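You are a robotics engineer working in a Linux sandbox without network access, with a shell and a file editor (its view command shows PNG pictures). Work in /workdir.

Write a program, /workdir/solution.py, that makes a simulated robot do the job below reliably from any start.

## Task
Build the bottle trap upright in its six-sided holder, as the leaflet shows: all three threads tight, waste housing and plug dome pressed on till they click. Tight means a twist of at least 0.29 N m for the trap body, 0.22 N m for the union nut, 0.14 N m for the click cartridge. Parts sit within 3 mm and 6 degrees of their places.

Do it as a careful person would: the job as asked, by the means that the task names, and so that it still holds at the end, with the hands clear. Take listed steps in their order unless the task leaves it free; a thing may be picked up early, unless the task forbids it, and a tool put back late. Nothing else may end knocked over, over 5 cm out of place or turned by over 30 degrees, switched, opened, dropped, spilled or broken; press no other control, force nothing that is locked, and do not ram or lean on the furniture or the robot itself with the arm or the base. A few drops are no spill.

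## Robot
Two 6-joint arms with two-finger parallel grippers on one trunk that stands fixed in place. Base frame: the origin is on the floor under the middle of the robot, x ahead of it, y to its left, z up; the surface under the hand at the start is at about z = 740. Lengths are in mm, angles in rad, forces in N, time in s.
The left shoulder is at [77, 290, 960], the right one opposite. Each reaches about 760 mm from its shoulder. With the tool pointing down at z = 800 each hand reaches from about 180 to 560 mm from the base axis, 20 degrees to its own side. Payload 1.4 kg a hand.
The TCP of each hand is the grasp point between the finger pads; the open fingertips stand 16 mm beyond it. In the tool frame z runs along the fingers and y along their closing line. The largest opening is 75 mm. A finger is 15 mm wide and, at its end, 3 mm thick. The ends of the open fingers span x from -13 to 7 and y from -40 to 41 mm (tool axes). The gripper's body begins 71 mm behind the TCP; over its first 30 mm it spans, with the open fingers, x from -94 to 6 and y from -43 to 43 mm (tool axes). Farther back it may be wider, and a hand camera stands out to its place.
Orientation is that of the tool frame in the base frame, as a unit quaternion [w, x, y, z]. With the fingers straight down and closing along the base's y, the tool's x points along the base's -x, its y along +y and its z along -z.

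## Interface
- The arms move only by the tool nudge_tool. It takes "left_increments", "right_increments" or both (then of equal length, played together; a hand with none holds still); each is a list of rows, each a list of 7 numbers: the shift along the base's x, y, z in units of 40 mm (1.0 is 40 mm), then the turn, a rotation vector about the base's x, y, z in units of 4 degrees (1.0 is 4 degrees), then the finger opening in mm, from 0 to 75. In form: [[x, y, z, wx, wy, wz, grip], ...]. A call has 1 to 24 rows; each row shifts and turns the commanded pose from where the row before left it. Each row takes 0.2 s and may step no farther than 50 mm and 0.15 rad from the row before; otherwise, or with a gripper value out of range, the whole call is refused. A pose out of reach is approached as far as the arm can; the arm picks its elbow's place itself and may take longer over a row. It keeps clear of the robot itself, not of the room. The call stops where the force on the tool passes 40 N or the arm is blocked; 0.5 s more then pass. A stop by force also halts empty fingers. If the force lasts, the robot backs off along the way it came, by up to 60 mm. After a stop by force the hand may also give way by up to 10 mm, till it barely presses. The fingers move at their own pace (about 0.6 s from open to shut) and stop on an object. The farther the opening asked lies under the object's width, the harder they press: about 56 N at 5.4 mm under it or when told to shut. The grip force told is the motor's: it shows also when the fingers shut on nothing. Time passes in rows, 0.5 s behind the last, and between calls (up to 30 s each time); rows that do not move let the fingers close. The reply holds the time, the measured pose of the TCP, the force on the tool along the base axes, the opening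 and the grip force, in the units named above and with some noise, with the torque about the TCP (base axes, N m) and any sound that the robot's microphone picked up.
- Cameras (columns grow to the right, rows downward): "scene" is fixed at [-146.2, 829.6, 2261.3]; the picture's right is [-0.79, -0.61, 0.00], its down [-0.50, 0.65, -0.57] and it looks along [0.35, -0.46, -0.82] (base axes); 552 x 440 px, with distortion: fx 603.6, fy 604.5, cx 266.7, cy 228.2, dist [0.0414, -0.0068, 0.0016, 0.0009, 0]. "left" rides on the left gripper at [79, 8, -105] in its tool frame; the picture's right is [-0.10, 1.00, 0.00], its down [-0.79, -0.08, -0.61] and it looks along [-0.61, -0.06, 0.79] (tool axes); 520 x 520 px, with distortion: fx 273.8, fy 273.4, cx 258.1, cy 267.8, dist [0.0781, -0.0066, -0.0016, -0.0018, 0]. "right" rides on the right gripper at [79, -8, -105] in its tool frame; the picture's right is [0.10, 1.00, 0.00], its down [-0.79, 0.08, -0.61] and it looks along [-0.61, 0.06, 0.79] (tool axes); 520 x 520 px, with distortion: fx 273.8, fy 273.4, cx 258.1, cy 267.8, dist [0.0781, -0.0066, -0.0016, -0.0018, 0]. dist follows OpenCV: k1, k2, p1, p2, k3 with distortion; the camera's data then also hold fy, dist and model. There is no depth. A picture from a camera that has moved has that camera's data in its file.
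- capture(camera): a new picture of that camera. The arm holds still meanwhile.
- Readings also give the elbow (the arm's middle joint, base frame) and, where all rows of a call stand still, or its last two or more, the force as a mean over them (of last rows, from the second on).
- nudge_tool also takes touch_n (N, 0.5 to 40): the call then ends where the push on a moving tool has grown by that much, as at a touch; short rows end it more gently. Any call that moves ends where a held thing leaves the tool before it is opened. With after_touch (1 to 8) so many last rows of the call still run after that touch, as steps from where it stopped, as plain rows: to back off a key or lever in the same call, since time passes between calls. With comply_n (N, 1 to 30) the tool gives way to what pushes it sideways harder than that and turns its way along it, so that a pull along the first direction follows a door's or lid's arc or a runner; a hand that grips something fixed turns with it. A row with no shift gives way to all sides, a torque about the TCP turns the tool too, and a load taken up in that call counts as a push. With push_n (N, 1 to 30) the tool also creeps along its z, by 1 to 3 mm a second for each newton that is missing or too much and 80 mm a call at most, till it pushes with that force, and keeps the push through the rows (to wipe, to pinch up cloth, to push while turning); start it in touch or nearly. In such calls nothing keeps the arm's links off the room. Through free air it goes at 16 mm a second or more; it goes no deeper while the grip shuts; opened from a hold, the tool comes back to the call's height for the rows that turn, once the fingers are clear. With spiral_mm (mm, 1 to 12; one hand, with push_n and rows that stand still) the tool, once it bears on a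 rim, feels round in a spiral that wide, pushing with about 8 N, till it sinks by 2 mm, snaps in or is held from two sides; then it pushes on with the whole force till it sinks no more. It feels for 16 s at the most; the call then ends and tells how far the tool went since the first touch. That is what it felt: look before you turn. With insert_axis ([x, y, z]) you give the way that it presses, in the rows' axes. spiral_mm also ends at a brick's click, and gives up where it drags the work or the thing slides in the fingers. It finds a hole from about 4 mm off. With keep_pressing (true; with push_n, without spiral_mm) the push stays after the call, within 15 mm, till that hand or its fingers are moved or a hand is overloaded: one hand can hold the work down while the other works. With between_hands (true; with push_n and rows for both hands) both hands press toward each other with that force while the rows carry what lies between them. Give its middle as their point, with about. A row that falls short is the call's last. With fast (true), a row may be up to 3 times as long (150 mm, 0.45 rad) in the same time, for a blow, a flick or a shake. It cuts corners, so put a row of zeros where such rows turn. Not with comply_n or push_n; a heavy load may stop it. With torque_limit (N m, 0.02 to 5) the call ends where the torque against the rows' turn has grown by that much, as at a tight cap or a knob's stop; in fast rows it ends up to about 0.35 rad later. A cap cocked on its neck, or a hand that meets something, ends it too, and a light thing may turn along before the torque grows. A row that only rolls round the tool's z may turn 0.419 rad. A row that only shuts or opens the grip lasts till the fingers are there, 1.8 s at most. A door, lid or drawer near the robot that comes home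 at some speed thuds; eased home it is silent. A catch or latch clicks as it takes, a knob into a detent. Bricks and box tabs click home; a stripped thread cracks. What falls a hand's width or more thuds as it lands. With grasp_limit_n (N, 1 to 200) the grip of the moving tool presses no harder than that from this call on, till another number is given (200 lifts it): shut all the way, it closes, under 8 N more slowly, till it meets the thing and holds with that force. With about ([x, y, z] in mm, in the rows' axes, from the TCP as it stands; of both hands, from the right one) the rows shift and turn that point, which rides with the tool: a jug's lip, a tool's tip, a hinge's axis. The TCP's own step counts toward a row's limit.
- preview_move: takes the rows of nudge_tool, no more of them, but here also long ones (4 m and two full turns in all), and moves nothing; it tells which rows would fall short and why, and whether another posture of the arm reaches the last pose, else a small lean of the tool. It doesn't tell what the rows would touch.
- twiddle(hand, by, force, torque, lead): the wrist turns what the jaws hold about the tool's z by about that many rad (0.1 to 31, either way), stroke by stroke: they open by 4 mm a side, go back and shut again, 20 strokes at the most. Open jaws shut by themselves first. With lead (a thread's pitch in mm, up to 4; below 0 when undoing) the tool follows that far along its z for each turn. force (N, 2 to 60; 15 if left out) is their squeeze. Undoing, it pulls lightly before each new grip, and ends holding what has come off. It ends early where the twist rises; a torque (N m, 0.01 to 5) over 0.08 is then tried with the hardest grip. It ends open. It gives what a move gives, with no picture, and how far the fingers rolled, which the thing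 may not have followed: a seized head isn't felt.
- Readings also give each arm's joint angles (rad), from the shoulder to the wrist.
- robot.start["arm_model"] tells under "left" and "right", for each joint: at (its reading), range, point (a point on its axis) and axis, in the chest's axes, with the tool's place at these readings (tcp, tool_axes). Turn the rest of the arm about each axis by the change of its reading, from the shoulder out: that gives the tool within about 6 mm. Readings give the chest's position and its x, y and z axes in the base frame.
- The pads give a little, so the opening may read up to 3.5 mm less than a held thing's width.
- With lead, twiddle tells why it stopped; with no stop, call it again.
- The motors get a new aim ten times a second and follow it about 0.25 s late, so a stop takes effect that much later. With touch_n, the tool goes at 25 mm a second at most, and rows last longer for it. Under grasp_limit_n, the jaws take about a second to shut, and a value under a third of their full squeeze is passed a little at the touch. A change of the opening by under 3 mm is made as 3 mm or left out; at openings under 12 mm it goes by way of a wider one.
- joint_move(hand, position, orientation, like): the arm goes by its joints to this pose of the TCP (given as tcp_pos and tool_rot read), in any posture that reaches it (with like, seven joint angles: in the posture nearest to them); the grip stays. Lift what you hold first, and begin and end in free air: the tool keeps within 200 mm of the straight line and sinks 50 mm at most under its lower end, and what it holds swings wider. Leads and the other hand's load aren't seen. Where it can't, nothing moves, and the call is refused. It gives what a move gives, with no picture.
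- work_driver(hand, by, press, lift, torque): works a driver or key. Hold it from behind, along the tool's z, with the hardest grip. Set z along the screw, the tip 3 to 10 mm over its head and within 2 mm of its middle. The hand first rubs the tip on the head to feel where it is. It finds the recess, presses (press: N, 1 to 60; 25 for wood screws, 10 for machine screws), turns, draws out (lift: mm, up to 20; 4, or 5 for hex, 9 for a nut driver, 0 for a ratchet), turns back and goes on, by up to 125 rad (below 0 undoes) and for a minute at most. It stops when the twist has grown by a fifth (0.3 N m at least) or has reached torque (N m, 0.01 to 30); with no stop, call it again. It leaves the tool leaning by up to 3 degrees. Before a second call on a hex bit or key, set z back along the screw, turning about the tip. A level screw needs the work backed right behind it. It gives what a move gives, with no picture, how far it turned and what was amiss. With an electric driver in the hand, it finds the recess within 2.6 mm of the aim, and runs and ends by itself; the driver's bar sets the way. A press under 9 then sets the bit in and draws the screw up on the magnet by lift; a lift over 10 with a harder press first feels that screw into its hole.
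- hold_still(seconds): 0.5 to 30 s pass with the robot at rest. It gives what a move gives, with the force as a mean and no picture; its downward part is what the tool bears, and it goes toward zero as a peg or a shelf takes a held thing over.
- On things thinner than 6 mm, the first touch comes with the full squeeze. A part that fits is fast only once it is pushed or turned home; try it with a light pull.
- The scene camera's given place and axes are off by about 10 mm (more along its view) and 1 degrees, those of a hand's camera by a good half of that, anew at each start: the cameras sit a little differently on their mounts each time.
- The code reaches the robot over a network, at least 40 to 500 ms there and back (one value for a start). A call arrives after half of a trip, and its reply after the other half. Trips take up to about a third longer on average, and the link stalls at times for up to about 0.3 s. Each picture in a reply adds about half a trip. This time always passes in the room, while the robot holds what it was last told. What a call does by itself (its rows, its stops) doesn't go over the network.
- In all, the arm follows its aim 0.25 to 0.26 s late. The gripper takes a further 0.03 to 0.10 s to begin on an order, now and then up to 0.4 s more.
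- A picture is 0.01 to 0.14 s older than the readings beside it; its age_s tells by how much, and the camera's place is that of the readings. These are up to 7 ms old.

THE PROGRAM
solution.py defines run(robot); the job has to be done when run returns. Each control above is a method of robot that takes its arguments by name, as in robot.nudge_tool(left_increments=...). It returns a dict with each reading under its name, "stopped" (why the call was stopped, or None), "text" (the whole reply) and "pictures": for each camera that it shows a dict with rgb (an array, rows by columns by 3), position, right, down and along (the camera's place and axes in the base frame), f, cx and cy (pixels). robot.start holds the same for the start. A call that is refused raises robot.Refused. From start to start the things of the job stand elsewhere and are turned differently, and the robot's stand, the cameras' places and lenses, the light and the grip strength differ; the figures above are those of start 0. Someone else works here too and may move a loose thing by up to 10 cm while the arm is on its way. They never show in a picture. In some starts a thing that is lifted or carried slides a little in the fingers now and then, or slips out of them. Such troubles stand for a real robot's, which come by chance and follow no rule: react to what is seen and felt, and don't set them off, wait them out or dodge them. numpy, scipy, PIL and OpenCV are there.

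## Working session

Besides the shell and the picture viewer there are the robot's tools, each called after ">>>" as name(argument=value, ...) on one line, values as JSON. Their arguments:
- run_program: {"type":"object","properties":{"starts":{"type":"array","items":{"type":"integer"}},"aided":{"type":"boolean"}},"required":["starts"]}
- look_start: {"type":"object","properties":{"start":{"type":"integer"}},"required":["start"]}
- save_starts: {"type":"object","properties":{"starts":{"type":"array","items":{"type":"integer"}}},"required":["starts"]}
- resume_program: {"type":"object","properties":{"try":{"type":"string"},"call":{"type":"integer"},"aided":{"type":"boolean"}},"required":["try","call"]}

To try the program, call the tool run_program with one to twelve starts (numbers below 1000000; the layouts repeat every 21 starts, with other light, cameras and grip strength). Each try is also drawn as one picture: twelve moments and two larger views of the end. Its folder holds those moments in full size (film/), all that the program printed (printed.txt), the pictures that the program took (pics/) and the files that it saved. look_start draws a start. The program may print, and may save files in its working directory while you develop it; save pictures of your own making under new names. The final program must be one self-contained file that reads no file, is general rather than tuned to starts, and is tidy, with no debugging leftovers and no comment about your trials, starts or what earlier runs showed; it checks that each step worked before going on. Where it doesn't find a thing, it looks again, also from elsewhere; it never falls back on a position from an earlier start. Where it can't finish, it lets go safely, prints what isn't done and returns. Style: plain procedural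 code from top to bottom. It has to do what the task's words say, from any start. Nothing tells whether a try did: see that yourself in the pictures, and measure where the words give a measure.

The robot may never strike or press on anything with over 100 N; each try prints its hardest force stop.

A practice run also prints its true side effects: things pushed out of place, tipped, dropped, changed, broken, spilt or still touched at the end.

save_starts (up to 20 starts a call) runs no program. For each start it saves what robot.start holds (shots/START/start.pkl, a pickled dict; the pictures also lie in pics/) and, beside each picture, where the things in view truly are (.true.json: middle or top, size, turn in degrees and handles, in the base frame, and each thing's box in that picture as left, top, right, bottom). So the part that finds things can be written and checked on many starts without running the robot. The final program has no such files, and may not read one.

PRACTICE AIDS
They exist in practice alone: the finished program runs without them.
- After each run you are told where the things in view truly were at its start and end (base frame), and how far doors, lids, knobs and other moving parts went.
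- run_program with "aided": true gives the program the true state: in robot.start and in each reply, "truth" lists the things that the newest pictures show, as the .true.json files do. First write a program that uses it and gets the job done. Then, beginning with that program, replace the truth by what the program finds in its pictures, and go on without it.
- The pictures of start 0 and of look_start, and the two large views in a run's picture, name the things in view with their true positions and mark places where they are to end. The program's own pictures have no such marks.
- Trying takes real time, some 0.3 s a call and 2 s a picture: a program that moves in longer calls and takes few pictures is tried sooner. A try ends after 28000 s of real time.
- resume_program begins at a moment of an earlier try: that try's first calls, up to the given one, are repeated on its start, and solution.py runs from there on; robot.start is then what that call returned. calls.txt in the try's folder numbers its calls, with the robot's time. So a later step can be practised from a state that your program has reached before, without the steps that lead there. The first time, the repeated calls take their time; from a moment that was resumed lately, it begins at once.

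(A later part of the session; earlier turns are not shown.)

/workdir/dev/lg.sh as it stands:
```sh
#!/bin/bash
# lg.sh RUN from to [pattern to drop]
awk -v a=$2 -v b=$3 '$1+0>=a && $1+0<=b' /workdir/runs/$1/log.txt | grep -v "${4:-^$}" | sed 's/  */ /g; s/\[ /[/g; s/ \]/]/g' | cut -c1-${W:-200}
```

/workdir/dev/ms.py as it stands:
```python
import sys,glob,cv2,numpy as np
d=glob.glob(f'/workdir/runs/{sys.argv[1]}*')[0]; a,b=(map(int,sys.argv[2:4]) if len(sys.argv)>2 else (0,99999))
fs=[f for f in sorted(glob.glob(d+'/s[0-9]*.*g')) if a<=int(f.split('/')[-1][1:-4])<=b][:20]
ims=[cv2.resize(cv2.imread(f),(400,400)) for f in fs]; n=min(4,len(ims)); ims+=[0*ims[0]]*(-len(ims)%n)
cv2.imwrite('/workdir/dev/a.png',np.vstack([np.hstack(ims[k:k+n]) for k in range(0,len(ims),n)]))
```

>>> run_program(starts=[143,144,145,146,147,148,149,150,151,152,153,154], aided=true)

```text
start 143: the program ran to its end; ended at 1405 s after 1022 calls; force stops 0; side effects: none; picture: runs/085_start143/film.png
truly, at the start (base frame, mm): trap cup middle [582.0, 221.0, 769.0], turned -102.0 degrees; cup seal middle [465.0, -167.0, 756.0], turned -90.0 degrees; dip tube middle [466.0, 90.0, 790.0], turned -87.0 degrees; cone washer middle [468.0, -236.0, 758.0], turned -89.0 degrees; basin gasket middle [549.0, -117.0, 744.0], turned 114.0 degrees; waste strainer middle [454.0, -453.0, 751.0], turned 61.0 degrees; trap body middle [322.0, 278.0, 766.0], turned 124.0 degrees; union nut middle [347.0, -34.0, 752.0], turned -46.0 degrees; waste housing middle [407.0, 401.0, 764.0], turned -82.0 degrees; click cartridge middle [573.0, -223.0, 751.0], turned -142.0 degrees; plug dome middle [648.0, -441.0, 751.0], turned 19.0 degrees
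truly, at the end (base frame, mm): trap cup middle [521.0, 0.0, 777.0], turned -151.0 degrees; dip tube middle [521.0, 0.0, 874.0], turned -93.0 degrees; basin gasket middle [520.0, 0.0, 956.0], turned 129.0 degrees; waste strainer middle [520.0, 0.0, 952.0], turned 108.0 degrees; trap body middle [520.0, -9.0, 832.0], turned -91.0 degrees; union nut middle [521.0, 0.0, 868.0], turned -64.0 degrees; waste housing middle [521.0, 0.0, 933.0], turned -130.0 degrees; click cartridge middle [521.0, 0.0, 955.0], turned 122.0 degrees; plug dome middle [521.0, 0.0, 987.0], turned 68.0 degrees
The trap is built.

start 144: the program ran to its end; ended at 1662 s after 1174 calls; force stops 0; side effects: none; picture: runs/085_start144/film.png
truly, at the start (base frame, mm): trap cup middle [498.0, 173.0, 769.0], turned 74.0 degrees; cup seal middle [465.0, -267.0, 756.0], turned -90.0 degrees; dip tube middle [438.0, 327.0, 790.0], turned -125.0 degrees; cone washer middle [465.0, -343.0, 758.0], turned -93.0 degrees; basin gasket middle [378.0, -384.0, 744.0], turned -154.0 degrees; waste strainer middle [620.0, -434.0, 751.0], turned -120.0 degrees; trap body middle [389.0, 166.0, 766.0], turned 91.0 degrees; union nut middle [546.0, 53.0, 752.0], turned -64.0 degrees; click cartridge middle [636.0, -319.0, 751.0], turned 142.0 degrees; plug dome middle [583.0, -235.0, 751.0], turned 31.0 degrees
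truly, at the end (base frame, mm): trap cup middle [520.0, -100.0, 777.0], turned 29.0 degrees; dip tube middle [520.0, -100.0, 874.0], turned -171.0 degrees; basin gasket middle [520.0, -101.0, 956.0], turned -134.0 degrees; waste strainer middle [520.0, -100.0, 952.0], turned -83.0 degrees; trap body middle [520.0, -108.0, 832.0], turned -91.0 degrees; union nut middle [520.0, -100.0, 868.0], turned -78.0 degrees; waste housing middle [520.0, -100.0, 933.0], turned -48.0 degrees; click cartridge middle [520.0, -100.0, 955.0], turned 74.0 degrees; plug dome middle [520.0, -100.0, 987.0], turned 55.0 degrees
The trap is built.

start 145: the program ran to its end; ended at 1730 s after 1143 calls; force stops 0; side effects: none; picture: runs/085_start145/film.png
truly, at the start (base frame, mm): cup seal middle [465.0, -67.0, 756.0], turned -90.0 degrees; dip tube middle [522.0, 420.0, 790.0], turned -92.0 degrees; cone washer middle [463.0, -145.0, 758.0], turned -93.0 degrees; basin gasket middle [607.0, -31.0, 744.0], turned -7.0 degrees; waste strainer middle [302.0, -277.0, 751.0], turned 104.0 degrees; trap body middle [423.0, 502.0, 766.0], turned 141.0 degrees; union nut middle [358.0, 261.0, 752.0], turned 175.0 degrees; waste housing middle [365.0, 160.0, 764.0], turned -86.0 degrees; click cartridge middle [410.0, 5.0, 751.0], turned -144.0 degrees; plug dome middle [616.0, -311.0, 751.0], turned 50.0 degrees
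truly, at the end (base frame, mm): trap cup middle [520.0, 100.0, 777.0], turned 30.0 degrees; dip tube middle [520.0, 100.0, 874.0], turned -133.0 degrees; basin gasket middle [519.0, 101.0, 956.0], turned -7.0 degrees; waste strainer middle [519.0, 101.0, 952.0], turned 156.0 degrees; trap body middle [520.0, 92.0, 832.0], turned -89.0 degrees; union nut middle [520.0, 100.0, 868.0], turned 165.0 degrees; waste housing middle [520.0, 100.0, 933.0], turned -79.0 degrees; click cartridge middle [520.0, 100.0, 955.0], turned 174.0 degrees; plug dome middle [520.0, 100.0, 987.0], turned -138.0 degrees
The trap is built.

start 146: the program ran to its end; ended at 1766 s after 1123 calls; force stops 0; side effects: none; picture: runs/085_start146/film.png
truly, at the start (base frame, mm): trap cup middle [377.0, -185.0, 769.0], turned -69.0 degrees; cup seal middle [357.0, -308.0, 756.0], turned -136.0 degrees; dip tube middle [686.0, 96.0, 790.0], turned 88.0 degrees; cone washer middle [304.0, -354.0, 758.0], turned -135.0 degrees; basin gasket middle [569.0, -334.0, 744.0], turned -137.0 degrees; waste strainer middle [432.0, -448.0, 751.0], turned 163.0 degrees; trap body middle [537.0, -18.0, 766.0], turned 106.0 degrees; union nut middle [445.0, -110.0, 752.0], turned -74.0 degrees; waste housing middle [657.0, -81.0, 764.0], turned -72.0 degrees; click cartridge middle [314.0, -132.0, 751.0], turned -143.0 degrees; plug dome middle [419.0, -580.0, 751.0], turned 13.0 degrees; leaflet middle [717.0, -433.0, 873.0], turned -127.0 degrees
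truly, at the end (base frame, mm): trap cup middle [509.0, -226.0, 777.0], turned -77.0 degrees; dip tube middle [509.0, -225.0, 874.0], turned 12.0 degrees; basin gasket middle [509.0, -225.0, 956.0], turned -124.0 degrees; waste strainer middle [509.0, -225.0, 952.0], turned -175.0 degrees; trap body middle [503.0, -232.0, 832.0], turned -136.0 degrees; union nut middle [509.0, -226.0, 868.0], turned -101.0 degrees; waste housing middle [509.0, -225.0, 933.0], turned -78.0 degrees; click cartridge middle [509.0, -225.0, 955.0], turned -170.0 degrees; plug dome middle [509.0, -225.0, 987.0], turned 67.0 degrees
The trap is built.

start 147: the program ran to its end; ended at 1262 s after 496 calls; force stops 0; side effects: none; picture: runs/085_start147/film.png
truly, at the start (base frame, mm): trap cup middle [625.0, -140.0, 769.0], turned -100.0 degrees; cup seal middle [465.0, -167.0, 756.0], turned -90.0 degrees; dip tube middle [521.0, 242.0, 790.0], turned -168.0 degrees; cone washer middle [465.0, -246.0, 758.0], turned -94.0 degrees; basin gasket middle [527.0, -456.0, 744.0], turned 50.0 degrees; waste strainer middle [648.0, -352.0, 751.0], turned -124.0 degrees; trap body middle [323.0, 280.0, 766.0], turned -175.0 degrees; union nut middle [422.0, -81.0, 752.0], turned -147.0 degrees; waste housing middle [505.0, 324.0, 764.0], turned 59.0 degrees; click cartridge middle [747.0, -283.0, 751.0], turned 42.0 degrees; plug dome middle [298.0, -276.0, 751.0], turned -166.0 degrees
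truly, at the end (base frame, mm): trap cup middle [520.0, 0.0, 777.0], turned -88.0 degrees; cup seal middle [520.0, 1.0, 797.0], turned -148.0 degrees; dip tube middle [521.0, 242.0, 790.0], turned -168.0 degrees; cone washer middle [465.0, -246.0, 758.0], turned -94.0 degrees; basin gasket middle [527.0, -456.0, 744.0], turned 50.0 degrees; waste strainer middle [648.0, -352.0, 751.0], turned -124.0 degrees; trap body middle [520.0, -9.0, 838.0], turned -89.0 degrees; union nut middle [422.0, -81.0, 752.0], turned -147.0 degrees; waste housing middle [505.0, 324.0, 764.0], turned 59.0 degrees; click cartridge middle [747.0, -283.0, 751.0], turned 42.0 degrees; plug dome middle [298.0, -276.0, 751.0], turned -166.0 degrees
the body slipped out of the fingers: trying again
the body isn't to be found: trying again
the body isn't to be found: trying again
the body isn't to be found: trying again
the body isn't to be found: trying again
Stopped, as the body isn't to be found. Not done: body, tube, washer, nut, housing, gasket, strainer, cartridge, dome

start 148: the program ran to its end; ended at 1523 s after 979 calls; force stops 0; side effects: none; picture: runs/085_start148/film.png
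truly, at the start (base frame, mm): trap cup middle [553.0, 189.0, 769.0], turned -149.0 degrees; cup seal middle [465.0, -167.0, 756.0], turned -90.0 degrees; dip tube middle [598.0, 370.0, 790.0], turned 178.0 degrees; cone washer middle [469.0, -237.0, 758.0], turned -91.0 degrees; basin gasket middle [352.0, -49.0, 744.0], turned 95.0 degrees; waste strainer middle [397.0, 38.0, 751.0], turned -173.0 degrees; trap body middle [317.0, 142.0, 766.0], turned 79.0 degrees; union nut middle [507.0, 373.0, 752.0], turned 146.0 degrees; waste housing middle [463.0, 271.0, 764.0], turned -91.0 degrees; click cartridge middle [644.0, -232.0, 751.0], turned 151.0 degrees; plug dome middle [672.0, -415.0, 751.0], turned 20.0 degrees
truly, at the end (base frame, mm): trap cup middle [521.0, 0.0, 777.0], turned -150.0 degrees; dip tube middle [521.0, -1.0, 874.0], turned 118.0 degrees; basin gasket middle [520.0, -2.0, 956.0], turned 88.0 degrees; waste strainer middle [521.0, -2.0, 952.0], turned 169.0 degrees; trap body middle [521.0, -9.0, 832.0], turned -90.0 degrees; union nut middle [521.0, 0.0, 868.0], turned 96.0 degrees; waste housing middle [521.0, -1.0, 933.0], turned -128.0 degrees; click cartridge middle [521.0, -1.0, 955.0], turned -174.0 degrees; plug dome middle [521.0, -1.0, 987.0], turned 70.0 degrees
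The trap is built.

start 149: the program ran to its end; ended at 1570 s after 1092 calls; force stops 0; side effects: none; picture: runs/085_start149/film.png
truly, at the start (base frame, mm): trap cup middle [345.0, 480.0, 769.0], turned 66.0 degrees; cup seal middle [460.0, -67.0, 756.0], turned -90.0 degrees; dip tube middle [500.0, 250.0, 790.0], turned -41.0 degrees; cone washer middle [465.0, -135.0, 758.0], turned -90.0 degrees; basin gasket middle [271.0, -179.0, 744.0], turned 97.0 degrees; waste strainer middle [773.0, -229.0, 751.0], turned -117.0 degrees; trap body middle [365.0, 134.0, 766.0], turned -43.0 degrees; union nut middle [499.0, 351.0, 752.0], turned 89.0 degrees; waste housing middle [709.0, 383.0, 764.0], turned -10.0 degrees; click cartridge middle [545.0, -31.0, 751.0], turned -23.0 degrees; plug dome middle [347.0, -50.0, 751.0], turned -135.0 degrees
truly, at the end (base frame, mm): trap cup middle [521.0, 100.0, 777.0], turned 30.0 degrees; dip tube middle [521.0, 100.0, 874.0], turned -77.0 degrees; basin gasket middle [521.0, 101.0, 956.0], turned 124.0 degrees; waste strainer middle [522.0, 100.0, 952.0], turned -108.0 degrees; trap body middle [521.0, 92.0, 832.0], turned -91.0 degrees; union nut middle [521.0, 100.0, 868.0], turned 64.0 degrees; waste housing middle [521.0, 100.0, 933.0], turned -42.0 degrees; click cartridge middle [521.0, 100.0, 955.0], turned 123.0 degrees; plug dome middle [521.0, 100.0, 987.0], turned -113.0 degrees
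The trap is built.

start 150: the program ran to its end; ended at 1634 s after 1294 calls; force stops 0; side effects: none; picture: runs/085_start150/film.png
truly, at the start (base frame, mm): trap cup middle [386.0, -95.0, 769.0], turned 112.0 degrees; cup seal middle [356.0, -299.0, 756.0], turned -138.0 degrees; dip tube middle [588.0, -27.0, 790.0], turned 158.0 degrees; cone washer middle [304.0, -353.0, 758.0], turned -135.0 degrees; basin gasket middle [626.0, -97.0, 744.0], turned -161.0 degrees; waste strainer middle [438.0, -432.0, 751.0], turned 71.0 degrees; trap body middle [686.0, -160.0, 766.0], turned -142.0 degrees; union nut middle [402.0, -204.0, 752.0], turned -18.0 degrees; waste housing middle [711.0, -22.0, 764.0], turned 124.0 degrees; click cartridge middle [501.0, -279.0, 759.0], turned -12.0 degrees; plug dome middle [382.0, -580.0, 751.0], turned 155.0 degrees
truly, at the end (base frame, mm): trap cup middle [510.0, -226.0, 777.0], turned 103.0 degrees; cup seal middle [509.0, -225.0, 794.0], turned -157.0 degrees; dip tube middle [509.0, -226.0, 874.0], turned 131.0 degrees; basin gasket middle [509.0, -226.0, 956.0], turned -161.0 degrees; waste strainer middle [510.0, -225.0, 952.0], turned 92.0 degrees; trap body middle [503.0, -232.0, 832.0], turned -136.0 degrees; union nut middle [510.0, -226.0, 868.0], turned -27.0 degrees; waste housing middle [509.0, -226.0, 933.0], turned 162.0 degrees; click cartridge middle [509.0, -226.0, 955.0], turned 132.0 degrees; plug dome middle [509.0, -226.0, 987.0], turned -151.0 degrees
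The trap is built.

start 151: the program ran to its end; ended at 1872 s after 1091 calls; force stops 0; side effects: none; picture: runs/085_start151/film.png
truly, at the start (base frame, mm): trap cup middle [582.0, 220.0, 769.0], turned -92.0 degrees; cup seal middle [465.0, -67.0, 756.0], turned -90.0 degrees; dip tube middle [535.0, 350.0, 790.0], turned 80.0 degrees; cone washer middle [461.0, -156.0, 758.0], turned -90.0 degrees; basin gasket middle [565.0, -330.0, 744.0], turned -114.0 degrees; waste strainer middle [386.0, 62.0, 751.0], turned -11.0 degrees; trap body middle [376.0, 333.0, 766.0], turned -132.0 degrees; union nut middle [645.0, 116.0, 752.0], turned 27.0 degrees; waste housing middle [482.0, 446.0, 764.0], turned -172.0 degrees; click cartridge middle [638.0, -213.0, 751.0], turned 82.0 degrees; plug dome middle [599.0, -86.0, 751.0], turned -59.0 degrees
truly, at the end (base frame, mm): trap cup middle [521.0, 100.0, 777.0], turned -90.0 degrees; dip tube middle [520.0, 100.0, 874.0], turned 49.0 degrees; basin gasket middle [520.0, 100.0, 956.0], turned -74.0 degrees; waste strainer middle [520.0, 101.0, 952.0], turned -10.0 degrees; trap body middle [521.0, 92.0, 832.0], turned -89.0 degrees; union nut middle [521.0, 100.0, 868.0], turned 18.0 degrees; waste housing middle [520.0, 100.0, 933.0], turned 148.0 degrees; click cartridge middle [520.0, 100.0, 955.0], turned -110.0 degrees; plug dome middle [520.0, 100.0, 987.0], turned -51.0 degrees
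The trap is built.

start 152: the program ran to its end; ended at 1470 s after 1000 calls; force stops 0; side effects: none; picture: runs/085_start152/film.png
truly, at the start (base frame, mm): trap cup middle [475.0, -46.0, 769.0], turned -173.0 degrees; cup seal middle [465.0, -467.0, 756.0], turned -90.0 degrees; dip tube middle [613.0, 56.0, 790.0], turned 111.0 degrees; cone washer middle [461.0, -548.0, 758.0], turned -91.0 degrees; basin gasket middle [496.0, -399.0, 744.0], turned -138.0 degrees; waste strainer middle [606.0, -340.0, 751.0], turned -37.0 degrees; trap body middle [349.0, -246.0, 766.0], turned -126.0 degrees; union nut middle [368.0, -114.0, 752.0], turned -121.0 degrees; waste housing middle [614.0, -137.0, 764.0], turned -87.0 degrees; click cartridge middle [352.0, -328.0, 751.0], turned 168.0 degrees; plug dome middle [599.0, -479.0, 751.0], turned 100.0 degrees
truly, at the end (base frame, mm): trap cup middle [520.0, -300.0, 777.0], turned 148.0 degrees; cup seal middle [519.0, -301.0, 794.0], turned -6.0 degrees; dip tube middle [520.0, -301.0, 874.0], turned 82.0 degrees; basin gasket middle [520.0, -302.0, 956.0], turned -100.0 degrees; waste strainer middle [520.0, -302.0, 952.0], turned -105.0 degrees; trap body middle [520.0, -309.0, 832.0], turned -91.0 degrees; union nut middle [520.0, -300.0, 868.0], turned -156.0 degrees; waste housing middle [520.0, -301.0, 933.0], turned -106.0 degrees; click cartridge middle [520.0, -301.0, 955.0], turned 114.0 degrees; plug dome middle [520.0, -301.0, 987.0], turned 116.0 degrees
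The trap is built.

start 153: the program ran to its end; ended at 1778 s after 1241 calls; force stops 0; side effects: none; picture: runs/085_start153/film.png
truly, at the start (base frame, mm): trap cup middle [423.0, 323.0, 769.0], turned 143.0 degrees; cup seal middle [465.0, -217.0, 756.0], turned -90.0 degrees; dip tube middle [541.0, 202.0, 790.0], turned -17.0 degrees; cone washer middle [465.0, -285.0, 758.0], turned -90.0 degrees; basin gasket middle [306.0, -375.0, 744.0], turned -24.0 degrees; waste strainer middle [486.0, -496.0, 751.0], turned 85.0 degrees; trap body middle [622.0, 280.0, 766.0], turned -111.0 degrees; union nut middle [398.0, -103.0, 752.0], turned -11.0 degrees; waste housing middle [501.0, 125.0, 764.0], turned 10.0 degrees; click cartridge middle [552.0, -179.0, 751.0], turned 142.0 degrees; plug dome middle [656.0, -409.0, 751.0], turned 177.0 degrees
truly, at the end (base frame, mm): trap cup middle [521.0, -50.0, 777.0], turned 90.0 degrees; dip tube middle [521.0, -50.0, 874.0], turned -52.0 degrees; basin gasket middle [521.0, -50.0, 956.0], turned -41.0 degrees; waste strainer middle [521.0, -50.0, 952.0], turned 137.0 degrees; trap body middle [520.0, -59.0, 832.0], turned -93.0 degrees; union nut middle [521.0, -50.0, 868.0], turned -20.0 degrees; waste housing middle [521.0, -50.0, 932.0], turned -11.0 degrees; click cartridge middle [521.0, -50.0, 955.0], turned -142.0 degrees; plug dome middle [521.0, -50.0, 987.0], turned -137.0 degrees
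The trap is built.

start 154: the program ran to its end; ended at 2042 s after 1191 calls; force stops 0; side effects: none; picture: runs/085_start154/film.png
truly, at the start (base frame, mm): trap cup middle [608.0, 56.0, 769.0], turned -25.0 degrees; cup seal middle [465.0, -117.0, 756.0], turned -90.0 degrees; dip tube middle [674.0, 326.0, 790.0], turned -163.0 degrees; cone washer middle [465.0, -185.0, 758.0], turned -90.0 degrees; basin gasket middle [301.0, -336.0, 744.0], turned 102.0 degrees; waste strainer middle [310.0, -229.0, 751.0], turned 171.0 degrees; trap body middle [458.0, 218.0, 766.0], turned 78.0 degrees; union nut middle [655.0, 511.0, 752.0], turned -8.0 degrees; waste housing middle [401.0, 313.0, 764.0], turned -43.0 degrees; click cartridge middle [517.0, -237.0, 753.0], turned 35.0 degrees; plug dome middle [599.0, -217.0, 751.0], turned -65.0 degrees
truly, at the end (base frame, mm): trap cup middle [521.0, 50.0, 777.0], turned -30.0 degrees; dip tube middle [521.0, 51.0, 874.0], turned 153.0 degrees; basin gasket middle [522.0, 50.0, 956.0], turned -163.0 degrees; waste strainer middle [521.0, 50.0, 952.0], turned -170.0 degrees; trap body middle [518.0, 42.0, 832.0], turned -110.0 degrees; union nut middle [521.0, 50.0, 868.0], turned -55.0 degrees; waste housing middle [521.0, 51.0, 933.0], turned -77.0 degrees; click cartridge middle [521.0, 51.0, 965.0], turned 74.0 degrees; plug dome middle [599.0, -217.0, 751.0], turned -65.0 degrees
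the cartridge doesn't get tight: trying again
the cartridge doesn't get tight: trying again
the cartridge doesn't get tight: trying again
Stopped, as the cartridge doesn't get tight. Not done: cartridge, dome
```

```bash
cd /workdir/dev; for r in 143 144 145 146 147 148 149 150 151 152 153 154; do ./sm.sh 085_start$r | cut -c1-600; done
```

```text
085_start143 | 86 CUP L s.78 | 130 SEAL s.52 s.52 | 166 BODY mv:body L L s.62 733deg s.62 | 304 TUBE L s.62 | 369 WASHER L s.69 | 434 NUT L s.71 737deg s.75 | 564 HOUSING L click s.62 | 634 GASKET s.53 s.53 | 686 STRAINER L s.63 | 733 CARTRIDGE mv:cartridge l10 L s.72 1475deg s.58 | 954 DOME L click s.58 | END 1022 cpu141
085_start144 | 89 CUP L s.66 | 154 SEAL s.55 s.54 | 205 BODY mv:body L mv:body L L s.72 735deg s.64 | 386 TUBE L s.71 | 445 WASHER L s.72 | 509 NUT miss@517 L s.74 735deg s.74 | 665 HOUSING mv:housing l11 L click s.61 | 764 GASKET s.55 s.56 | 813 STRAINER L s.60 | 879 CARTRIDGE mv:cartridge l8 !935 L s.71 1471deg s.74 | 1104 DOME L click s.54 | END 1174 cpu157
085_start145 | 85 CUP L s.78 | 133 SEAL s.57 s.58 | 203 BODY mv:body l11 mv:body l10 L s.76 735deg s.66 | 379 TUBE L s.59 | 439 WASHER L s.77 | 499 NUT L s.69 735deg s.72 | 626 HOUSING L click s.70 | 687 GASKET s.73 s.70 | 740 STRAINER L s.66 | 798 CARTRIDGE mv:cartridge L L s.73 1442deg s.71 | 1024 DOME mv:dome l8 L click s.59 | END 1143 cpu190
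085_start146 | 86 CUP l8 L s.75 | 166 SEAL s.64 s.63 | 208 BODY mv:body L mv:body l11 L s.66 733deg s.62 | 405 TUBE mv:tube l11 L s.57 | 512 WASHER l9 L s.70 | 597 NUT L s.67 740deg s.71 | 723 HOUSING L click s.73 | 785 GASKET s.57 s.57 | 827 STRAINER L s.65 | 874 CARTRIDGE L s.67 1459deg s.65 | 1052 DOME L click s.59 | END 1123 cpu152
085_start147 | 86 CUP FIND@89 miss@99 L s.79 | 145 SEAL s.33 PR L s.56 s.56 | 206 BODY mv:body l8 !267 TR@267 | 267 BODY FIND@267 TR@314 | 314 BODY FIND@314 TR@358 | 358 BODY FIND@358 TR@402 | 402 BODY FIND@402 TR@446 | 446 BODY FIND@446 TR@494 | END 496 cpu1179
085_start148 | 85 CUP L s.72 | 137 SEAL s.65 s.65 | 176 BODY mv:body L L s.72 739deg s.54 | 311 TUBE L s.68 | 370 WASHER L s.73 | 440 NUT L s.75 737deg s.76 | 564 HOUSING L click s.56 | 622 GASKET s.52 s.53 | 659 STRAINER L s.60 | 704 CARTRIDGE mv:cartridge l9 L s.57 1481deg s.55 | 909 DOME L click s.52 | END 979 cpu145
085_start149 | 85 CUP L s.74 | 132 SEAL s.52 s.55 | 175 BODY mv:body L L s.66 746deg s.62 | 314 TUBE L s.66 | 387 WASHER L s.75 | 441 NUT L s.72 745deg s.68 | 585 HOUSING L click s.57 | 655 GASKET s.59 s.58 | 694 STRAINER mv:strainer l-4 L s.60 | 781 CARTRIDGE mv:cartridge L L s.70 1467deg s.73 | 1014 DOME L click s.49 | END 1092 cpu162
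085_start150 | 85 CUP mv:cartridge L L s.73 | 174 SEAL miss@182 s.49 s.49 | 223 BODY mv:body l11 mv:body l10 FIND@323 miss@334 L s.71 733deg s.67 | 456 TUBE L s.57 | 526 WASHER L s.68 | 597 NUT l60 l61 L s.69 736deg s.72 | 809 HOUSING mv:housing L L click s.66 | 912 GASKET s.59 s.60 | 964 STRAINER L s.64 | 1016 CARTRIDGE l28 L s.71 1459deg s.67 | 1221 DOME L click s.56 | END 1294 cpu168
085_start151 | 85 CUP L s.76 | 131 SEAL s.64 s.64 | 171 BODY mv:body l6 L s.77 742deg s.69 | 321 TUBE L s.66 | 378 WASHER L s.80 | 432 NUT l50 L s.76 734deg s.66 | 608 HOUSING L click s.70 | 682 GASKET s.53 s.54 | 731 STRAINER L s.66 | 774 CARTRIDGE mv:cartridge l7 L s.67 1463deg s.60 | 1020 DOME L click s.49 | END 1091 cpu145
085_start152 | 87 CUP FIND@90 miss@100 L s.72 | 152 SEAL s.54 s.53 | 188 BODY mv:body l11 L s.72 737deg s.65 | 310 TUBE L s.71 | 375 WASHER L s.71 | 432 NUT L s.63 734deg s.71 | 554 HOUSING L click s.65 | 612 GASKET s.49 s.50 | 649 STRAINER L s.65 | 698 CARTRIDGE mv:cartridge L L s.72 1501deg s.68 | 931 DOME L click s.59 | END 1000 cpu173
085_start153 | 85 CUP FIND@88 miss@98 L s.73 | 138 SEAL s.52 s.54 | 181 BODY mv:body l7 FIND@241 miss@252 FIND@270 miss@280 L s.70 739deg s.55 | 395 TUBE L s.60 | 473 WASHER L s.65 | 540 NUT l21 l21 l60 l60 L s.67 734deg s.75 | 776 HOUSING L click s.62 | 847 GASKET s.61 s.62 | 907 STRAINER L s.62 | 959 CARTRIDGE mv:cartridge L l22 L s.58 1455deg s.67 | 1179 DOME L click s.59 | END 1241 cpu243
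085_start154 | 85 CUP L s.74 | 142 SEAL s.55 s.55 | 189 BODY mv:body l10 mv:body l-0 miss@257 L s.60 734deg s.62 | 365 TUBE L s.57 | 439 WASHER L s.76 | 492 NUT L s.70 737deg s.72 | 632 HOUSING L click s.61 | 707 GASKET s.56 s.56 | 748 STRAINER L s.62 | 794 CARTRIDGE mv:cartridge L L s.44 TR@1015 TR@1071 TR@1129 TR@1186 | END 1191 cpu142
```

```bash
cd /workdir/dev; W=190 ./lg.sh 085_start147 250 320 | head -50; echo; W=190 ./lg.sh 085_start154 850 935 | head -80
```

```text
 250 resting body 4 0.70/242 [0.1 -0.6 -0.2] [0.1 0.1 -0.4] T[body [370.0, 482.0] yaw 38.0 tilt 0 z [740.0, 812.0]]
 254 held body 0.62/230 [0. 0.1 0.2] [0.1 0. -0.] gap 39.1 T[body [367.0, 467.0] yaw 38.0 tilt 1 z [790.0, 863.0]]
 254 taken True gap 39.1
 254 ===== put_in body left t477 cpu107
 257 watch right [435. -97. 857.]
 259 reg l [-1.5 -3. -0.7] 0.39/164
 259 reg r [-1.7 -0.6 2.] 0.57/291
 259 see cup 0.64(0.53)/203 moved [0.2 0. -0.7] at [0.2 0. 65.3] lean [0.4 0.1] T[cup [520.0, 1.0] yaw -90.0 tilt 0 z [748.0, 806.0]]
 259 see body 0.55(0.42)/456 moved [-1.1 2.1 -11.5] at [-4. 0.2 73.4] lean [0.6 -1.2] T[body [517.0, -9.0] yaw -84.0 tilt 2 z [812.0, 887.0]]
 266 reg l [-1.1 -1.7 -0.9] 0.51/132
 266 reg r [-1.5 -1.2 1.9] 0.59/291
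 266 see cup 0.83(0.81)/172 moved [0.1 0. 0.1] at [0.3 0. 65.4] lean [0.8 0.3] T[cup [520.0, 1.0] yaw -90.0 tilt 0 z [748.0, 806.0]]
 266 see body 0.71(0.61)/457 moved [0.1 1. -0.2] at [0.1 0.9 73.3] lean [0.6 -0.5] T[body [521.0, -8.0] yaw -84.0 tilt 1 z [813.0, 887.0]]
 267 !! stopped in row 1 (left hand): the held thing left the tool; the commanded pose is now the measured one stopped in row 1 (left hand): the held thing left the tool; the commanded pose 
 267 TROUBLE the body slipped out of the fingers
 267 ===== build_in body t500 cpu110
 267 FIND AGAIN body [522. 1. 812.] T[body [520.0, -9.0] yaw -89.0 tilt 0 z [802.0, 874.0]]
 273 found 2 missing ['body'] body 0.31
 282 found 6 missing ['body'] body 0.26
 314 found 22 missing ['body'] body 0.25
 314 found 22 missing ['body'] body 0.24 tube 0.61[521. 242. 787.] washer 0.77[465. -247. 758.] nut 0.69[421. -80. 754.] housing 0.76[505. 325. 763.] gasket 0.79[529. -458. 744.] strainer 0.
 314 TROUBLE the body isn't to be found
 314 ===== build_in body t611 cpu320
 314 FIND AGAIN body [522. 1. 740.] T[body [520.0, -9.0] yaw -89.0 tilt 0 z [802.0, 874.0]]
 318 found 2 missing ['body'] body 0.26

 852 held cartridge 0.56/73 [0.2 0. 0.4] [0. 0. -0.] gap 20.4 T[cartridge [314.0, -422.0] yaw -29.0 tilt 90 z [785.0, 816.0]]
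 852 taken True gap 20.4
 852 ===== put_in cartridge right t1239 cpu125
 857 watch left [443. 147. 1010.]
 859 reg r [-3.9 -0.1 0.7] 0.56/207
 859 reg l [-2.2 -1.8 1.4] 0.60/295
 859 see strainer 0.60(0.59)/270 moved [0.5 0.6 -0.1] at [0.5 0.6 222.9] lean [0.3 -0.1] T[strainer [520.0, 50.0] yaw -161.0 tilt 0 z [941.0, 963.0]]
 859 see cartridge 0.56(0.47)/122 moved [-2.4 -2. 1.4] at [-9.6 -4.6 239.8] lean [0.9 0.] T[cartridge [512.0, 46.0] yaw 172.0 tilt 180 z [989.0, 1047.0]]
 863 reg r [-3.7 -0.5 1.1] 0.51/199
 863 reg l [-2. -1.8 1.4] 0.60/295
 863 see strainer 0.58(0.58)/269 moved [0.2 0.2 -0.1] at [0.7 0.8 222.8] lean [0.5 -0.1] T[strainer [520.0, 50.0] yaw -161.0 tilt 0 z [941.0, 963.0]]
 863 see cartridge 0.54(0.48)/121 moved [0.2 -0.1 0.6] at [0.8 0.7 233.] lean [0. 0.] T[cartridge [521.0, 51.0] yaw 172.0 tilt 179 z [982.0, 1041.0]]
 866 reg r [-3.5 -0.3 0.6] 0.53/212
 866 reg l [-2. -1.6 1.5] 0.62/295
 866 see strainer 0.60(0.58)/263 moved [0.2 0.2 -0.] at [0.9 0.9 222.8] lean [0.5 -0.] T[strainer [520.0, 50.0] yaw -161.0 tilt 0 z [941.0, 963.0]]
 866 see cartridge 0.54(0.49)/122 moved [0.2 -0. -0.7] at [0.6 0.5 225.1] lean [0.1 0.3] T[cartridge [521.0, 51.0] yaw 172.0 tilt 179 z [975.0, 1033.0]]
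 879 lowered 35.2 of 34.0 at [520.7 47. 982.4] lag [3.9 2.2 2.6] F [0.3, 0.2, 1.0] T [-0.01, -0.02, 0.01] gap 20.4
 882 ===== check_seat cartridge right t1278 cpu128
 884 reg r [-2.4 -0.8 0.3] 0.56/225
 884 reg l [-1.5 -1.8 1.2] 0.60/288
 884 see cartridge 0.44(0.35)/91 moved [-1.1 -0.9 -5.4] at [-1.1 -0.9 214.6] lean [1.6 0.3] T[cartridge [520.0, 49.0] yaw 172.0 tilt 180 z [936.0, 994.0]]
 884 SEAT cartridge 0.44 [-1.1 -0.9 -0.4] [1.6 0.3]
 884 ===== tighten cartridge t1278 cpu129
 889 reg r [-4.8 1.2 3.2] 0.61/232
 891 reg r [-3.8 -0.7 3.3] 0.58/249
 897 strokes [60. 31. -89.]
 900 reg l [-3.7 -3.2 1.4] 0.51/254
 902 reg l [-3.6 -2.4 2.] 0.49/232
 911 reg l [-0.2 3.2 1.5] 0.45/218
 916 send25 at [524. 58.6 986.4] lag [-1.7 2.1 -2.7] F [-7.8, 0.4, -0.3] T [0.0, -0.04, 0.03] gap 20.1
 923 reg l [-2.5 -1.2 2.1] 0.43/202
 927 send22 at [522.5 61.5 984.8] lag [-1. 1.2 -1.6] F [-10.8, 0.5, -0.8] T [0.09, 0.0, -0.01] gap 20.1
 932 send22 at [523.1 58.4 985.3] lag [-2. 2.1 -3.2] F [-7.8, 0.4, -0.7] T [0.0, -0.01, 0.04] gap 20.1
```

```bash
cd /workdir/dev; grep -m1 "found" ../runs/085_start154/log.txt | cut -c1-500;  W=190 ./lg.sh 085_start154 794 852 | head -40; grep -h "see cartridge" ../runs/085_start1{43,44,45}/log.txt | cut -c1-190 | head; python3 ms.py 085_start154 794 866
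```

```text
  85   found 40 missing [] cup 0.47[611.  54. 766.] seal 0.70[ 466. -118.  756.] body 0.60[458. 209. 767.] tube 0.42[677. 325. 788.] washer 0.72[ 465. -186.  758.] nut 0.46[651. 511. 755.] housing 0.69[401. 312. 766.] gasket 0.71[ 300. -335.  747.] strainer 0.65[ 310. -228.  753.] cartridge 0.41[ 516. -233.  750.] dome 0.61[ 599. -217.  750.]
 794 reg l [-4.9 -0.1 -0.3] 0.61/234
 794 reg r [-2.3 0.1 0.9] 0.69/257
 794 see strainer 0.62(0.60)/270 moved [-0.5 0.1 -0.2] at [-0.5 0.1 211.8] lean [0.7 0.8] T[strainer [520.0, 50.0] yaw -161.0 tilt 0 z [941.0, 963.0]]
 794 SEAT strainer 0.62 [-0.5 0.1 -0.2] [0.7 0.8]
 794 ===== build_in cartridge t1158 cpu116
 794 direct cartridge 196 0.08
 794 ===== shift_part cartridge t1158 cpu117
 794 move cartridge 0.62 [335. -375. 751.]
 794 take cartridge right 0 [-90. 102. 0.] q2 1.14
 799 resting cartridge 14 0.41/84 [-6.2 -12.1 -0.4] [-0.5 -0.9 16.3] T[cartridge [517.0, -237.0] yaw 35.0 tilt 74 z [732.0, 775.0]]
 805 resting cartridge 4 0.34/77 [1.3 2.8 1.5] [0.9 3.3 -0.7] T[cartridge [517.0, -237.0] yaw 35.0 tilt 74 z [732.0, 775.0]]
 808 resting cartridge 4 0.34/77 [-0.6 0.2 0.] [0.5 1.7 -0.8] T[cartridge [517.0, -237.0] yaw 35.0 tilt 74 z [732.0, 775.0]]
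 817 held cartridge 0.50/77 [1.5 0.2 -7.] [-0. 7.4 -0.1] gap 20.5 T[cartridge [514.0, -236.0] yaw 36.0 tilt 74 z [783.0, 827.0]]
 817 taken True gap 20.5
 832 lowered 11.9 of 14.0 at [310.7 -414.3 757.3] lag [2.2 0.9 -3.7] F [0.9, 2.3, 23.7] T [0.0, -0.18, -0.15] gap 20.7
 836 resting cartridge 20 0.57/82 [5.1 -1.7 -2.7] [-1.6 0.9 -0.5] T[cartridge [323.0, -408.0] yaw -29.0 tilt 90 z [735.0, 767.0]]
 836 direct cartridge 813 0.53
 836 take cartridge right 0 [-90. 54. 0.] q2 2.16
 838 resting cartridge 14 0.53/86 [0.7 2.7 1.6] [1.2 -0.7 0.9] T[cartridge [323.0, -408.0] yaw -29.0 tilt 90 z [735.0, 767.0]]
 847 resting cartridge 4 0.52/73 [-0.4 1. 1.1] [0.6 -0.4 0.3] T[cartridge [323.0, -408.0] yaw -29.0 tilt 90 z [735.0, 767.0]]
 852 held cartridge 0.56/73 [0.2 0. 0.4] [0. 0. -0.] gap 20.4 T[cartridge [314.0, -422.0] yaw -29.0 tilt 90 z [785.0, 816.0]]
 852 taken True gap 20.4
 852 ===== put_in cartridge right t1239 cpu125
 792    see cartridge 0.65(0.63)/127 moved [-5.3  3.5  1.3] at [-10.9   4.8 242.5] lean [ 5.7 -3.9] T[cartridge [512.0, 2.0] yaw 132.0 tilt 6 z [981.0, 1041.0]]
 798    see cartridge 0.64(0.63)/127 moved [-0.8 -0.9 -0.2] at [ -0.6  -1.5 231.5] lean [-0.2 -0.3] T[cartridge [519.0, -2.0] yaw 132.0 tilt 1 z [971.0, 1030.0]]
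 803    see cartridge 0.63(0.60)/126 moved [-0.1  0.3  0.4] at [ -0.7   0.1 227.9] lean [ 0.1 -0.2] T[cartridge [519.0, 0.0] yaw 132.0 tilt 1 z [968.0, 1026.0]]
 806    see cartridge 0.67(0.66)/126 moved [ 0.2 -0.   0.2] at [  0.2  -1.4 228.6] lean [0.2 0.5] T[cartridge [520.0, -1.0] yaw 132.0 tilt 1 z [968.0, 1027.0]]
 827     see cartridge 0.72(0.69)/89 moved [ 0.7 -0.6 -1.2] at [  0.7  -0.6 218.8] lean [ 0.5 -0.3] T[cartridge [521.0, 0.0] yaw 131.0 tilt 0 z [931.0, 989.0]]
 954     see cartridge 0.58(0.58)/35 moved [ 0.5  0.2 -1.4] at [  0.5   0.2 213.6] lean [0.1 0.1] T[cartridge [520.0, 0.0] yaw 121.0 tilt 0 z [926.0, 984.0]]
 974    see cartridge 0.60(0.58)/98 moved [-0.1 -0.4 -1. ] at [ -0.1  -0.4 243. ] lean [ 0.5 -0.4] T[cartridge [520.0, 0.0] yaw 121.0 tilt 0 z [926.0, 984.0]]
 978    see cartridge 0.65(0.63)/90 moved [ 0.   0.1 -0.1] at [ -0.1  -0.3 242.9] lean [ 0.5 -0.4] T[cartridge [520.0, 0.0] yaw 121.0 tilt 0 z [926.0, 984.0]]
 983    see cartridge 0.65(0.61)/81 moved [-0.   0.1 -0.1] at [ -0.1  -0.3 242.8] lean [ 0.5 -0.5] T[cartridge [520.0, 0.0] yaw 121.0 tilt 0 z [926.0, 984.0]]
 987    see cartridge 0.60(0.58)/85 moved [-0.  -0.  -0.1] at [ -0.1  -0.3 242.8] lean [ 0.5 -0.5] T[cartridge [520.0, 0.0] yaw 121.0 tilt 0 z [926.0, 984.0]]
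```

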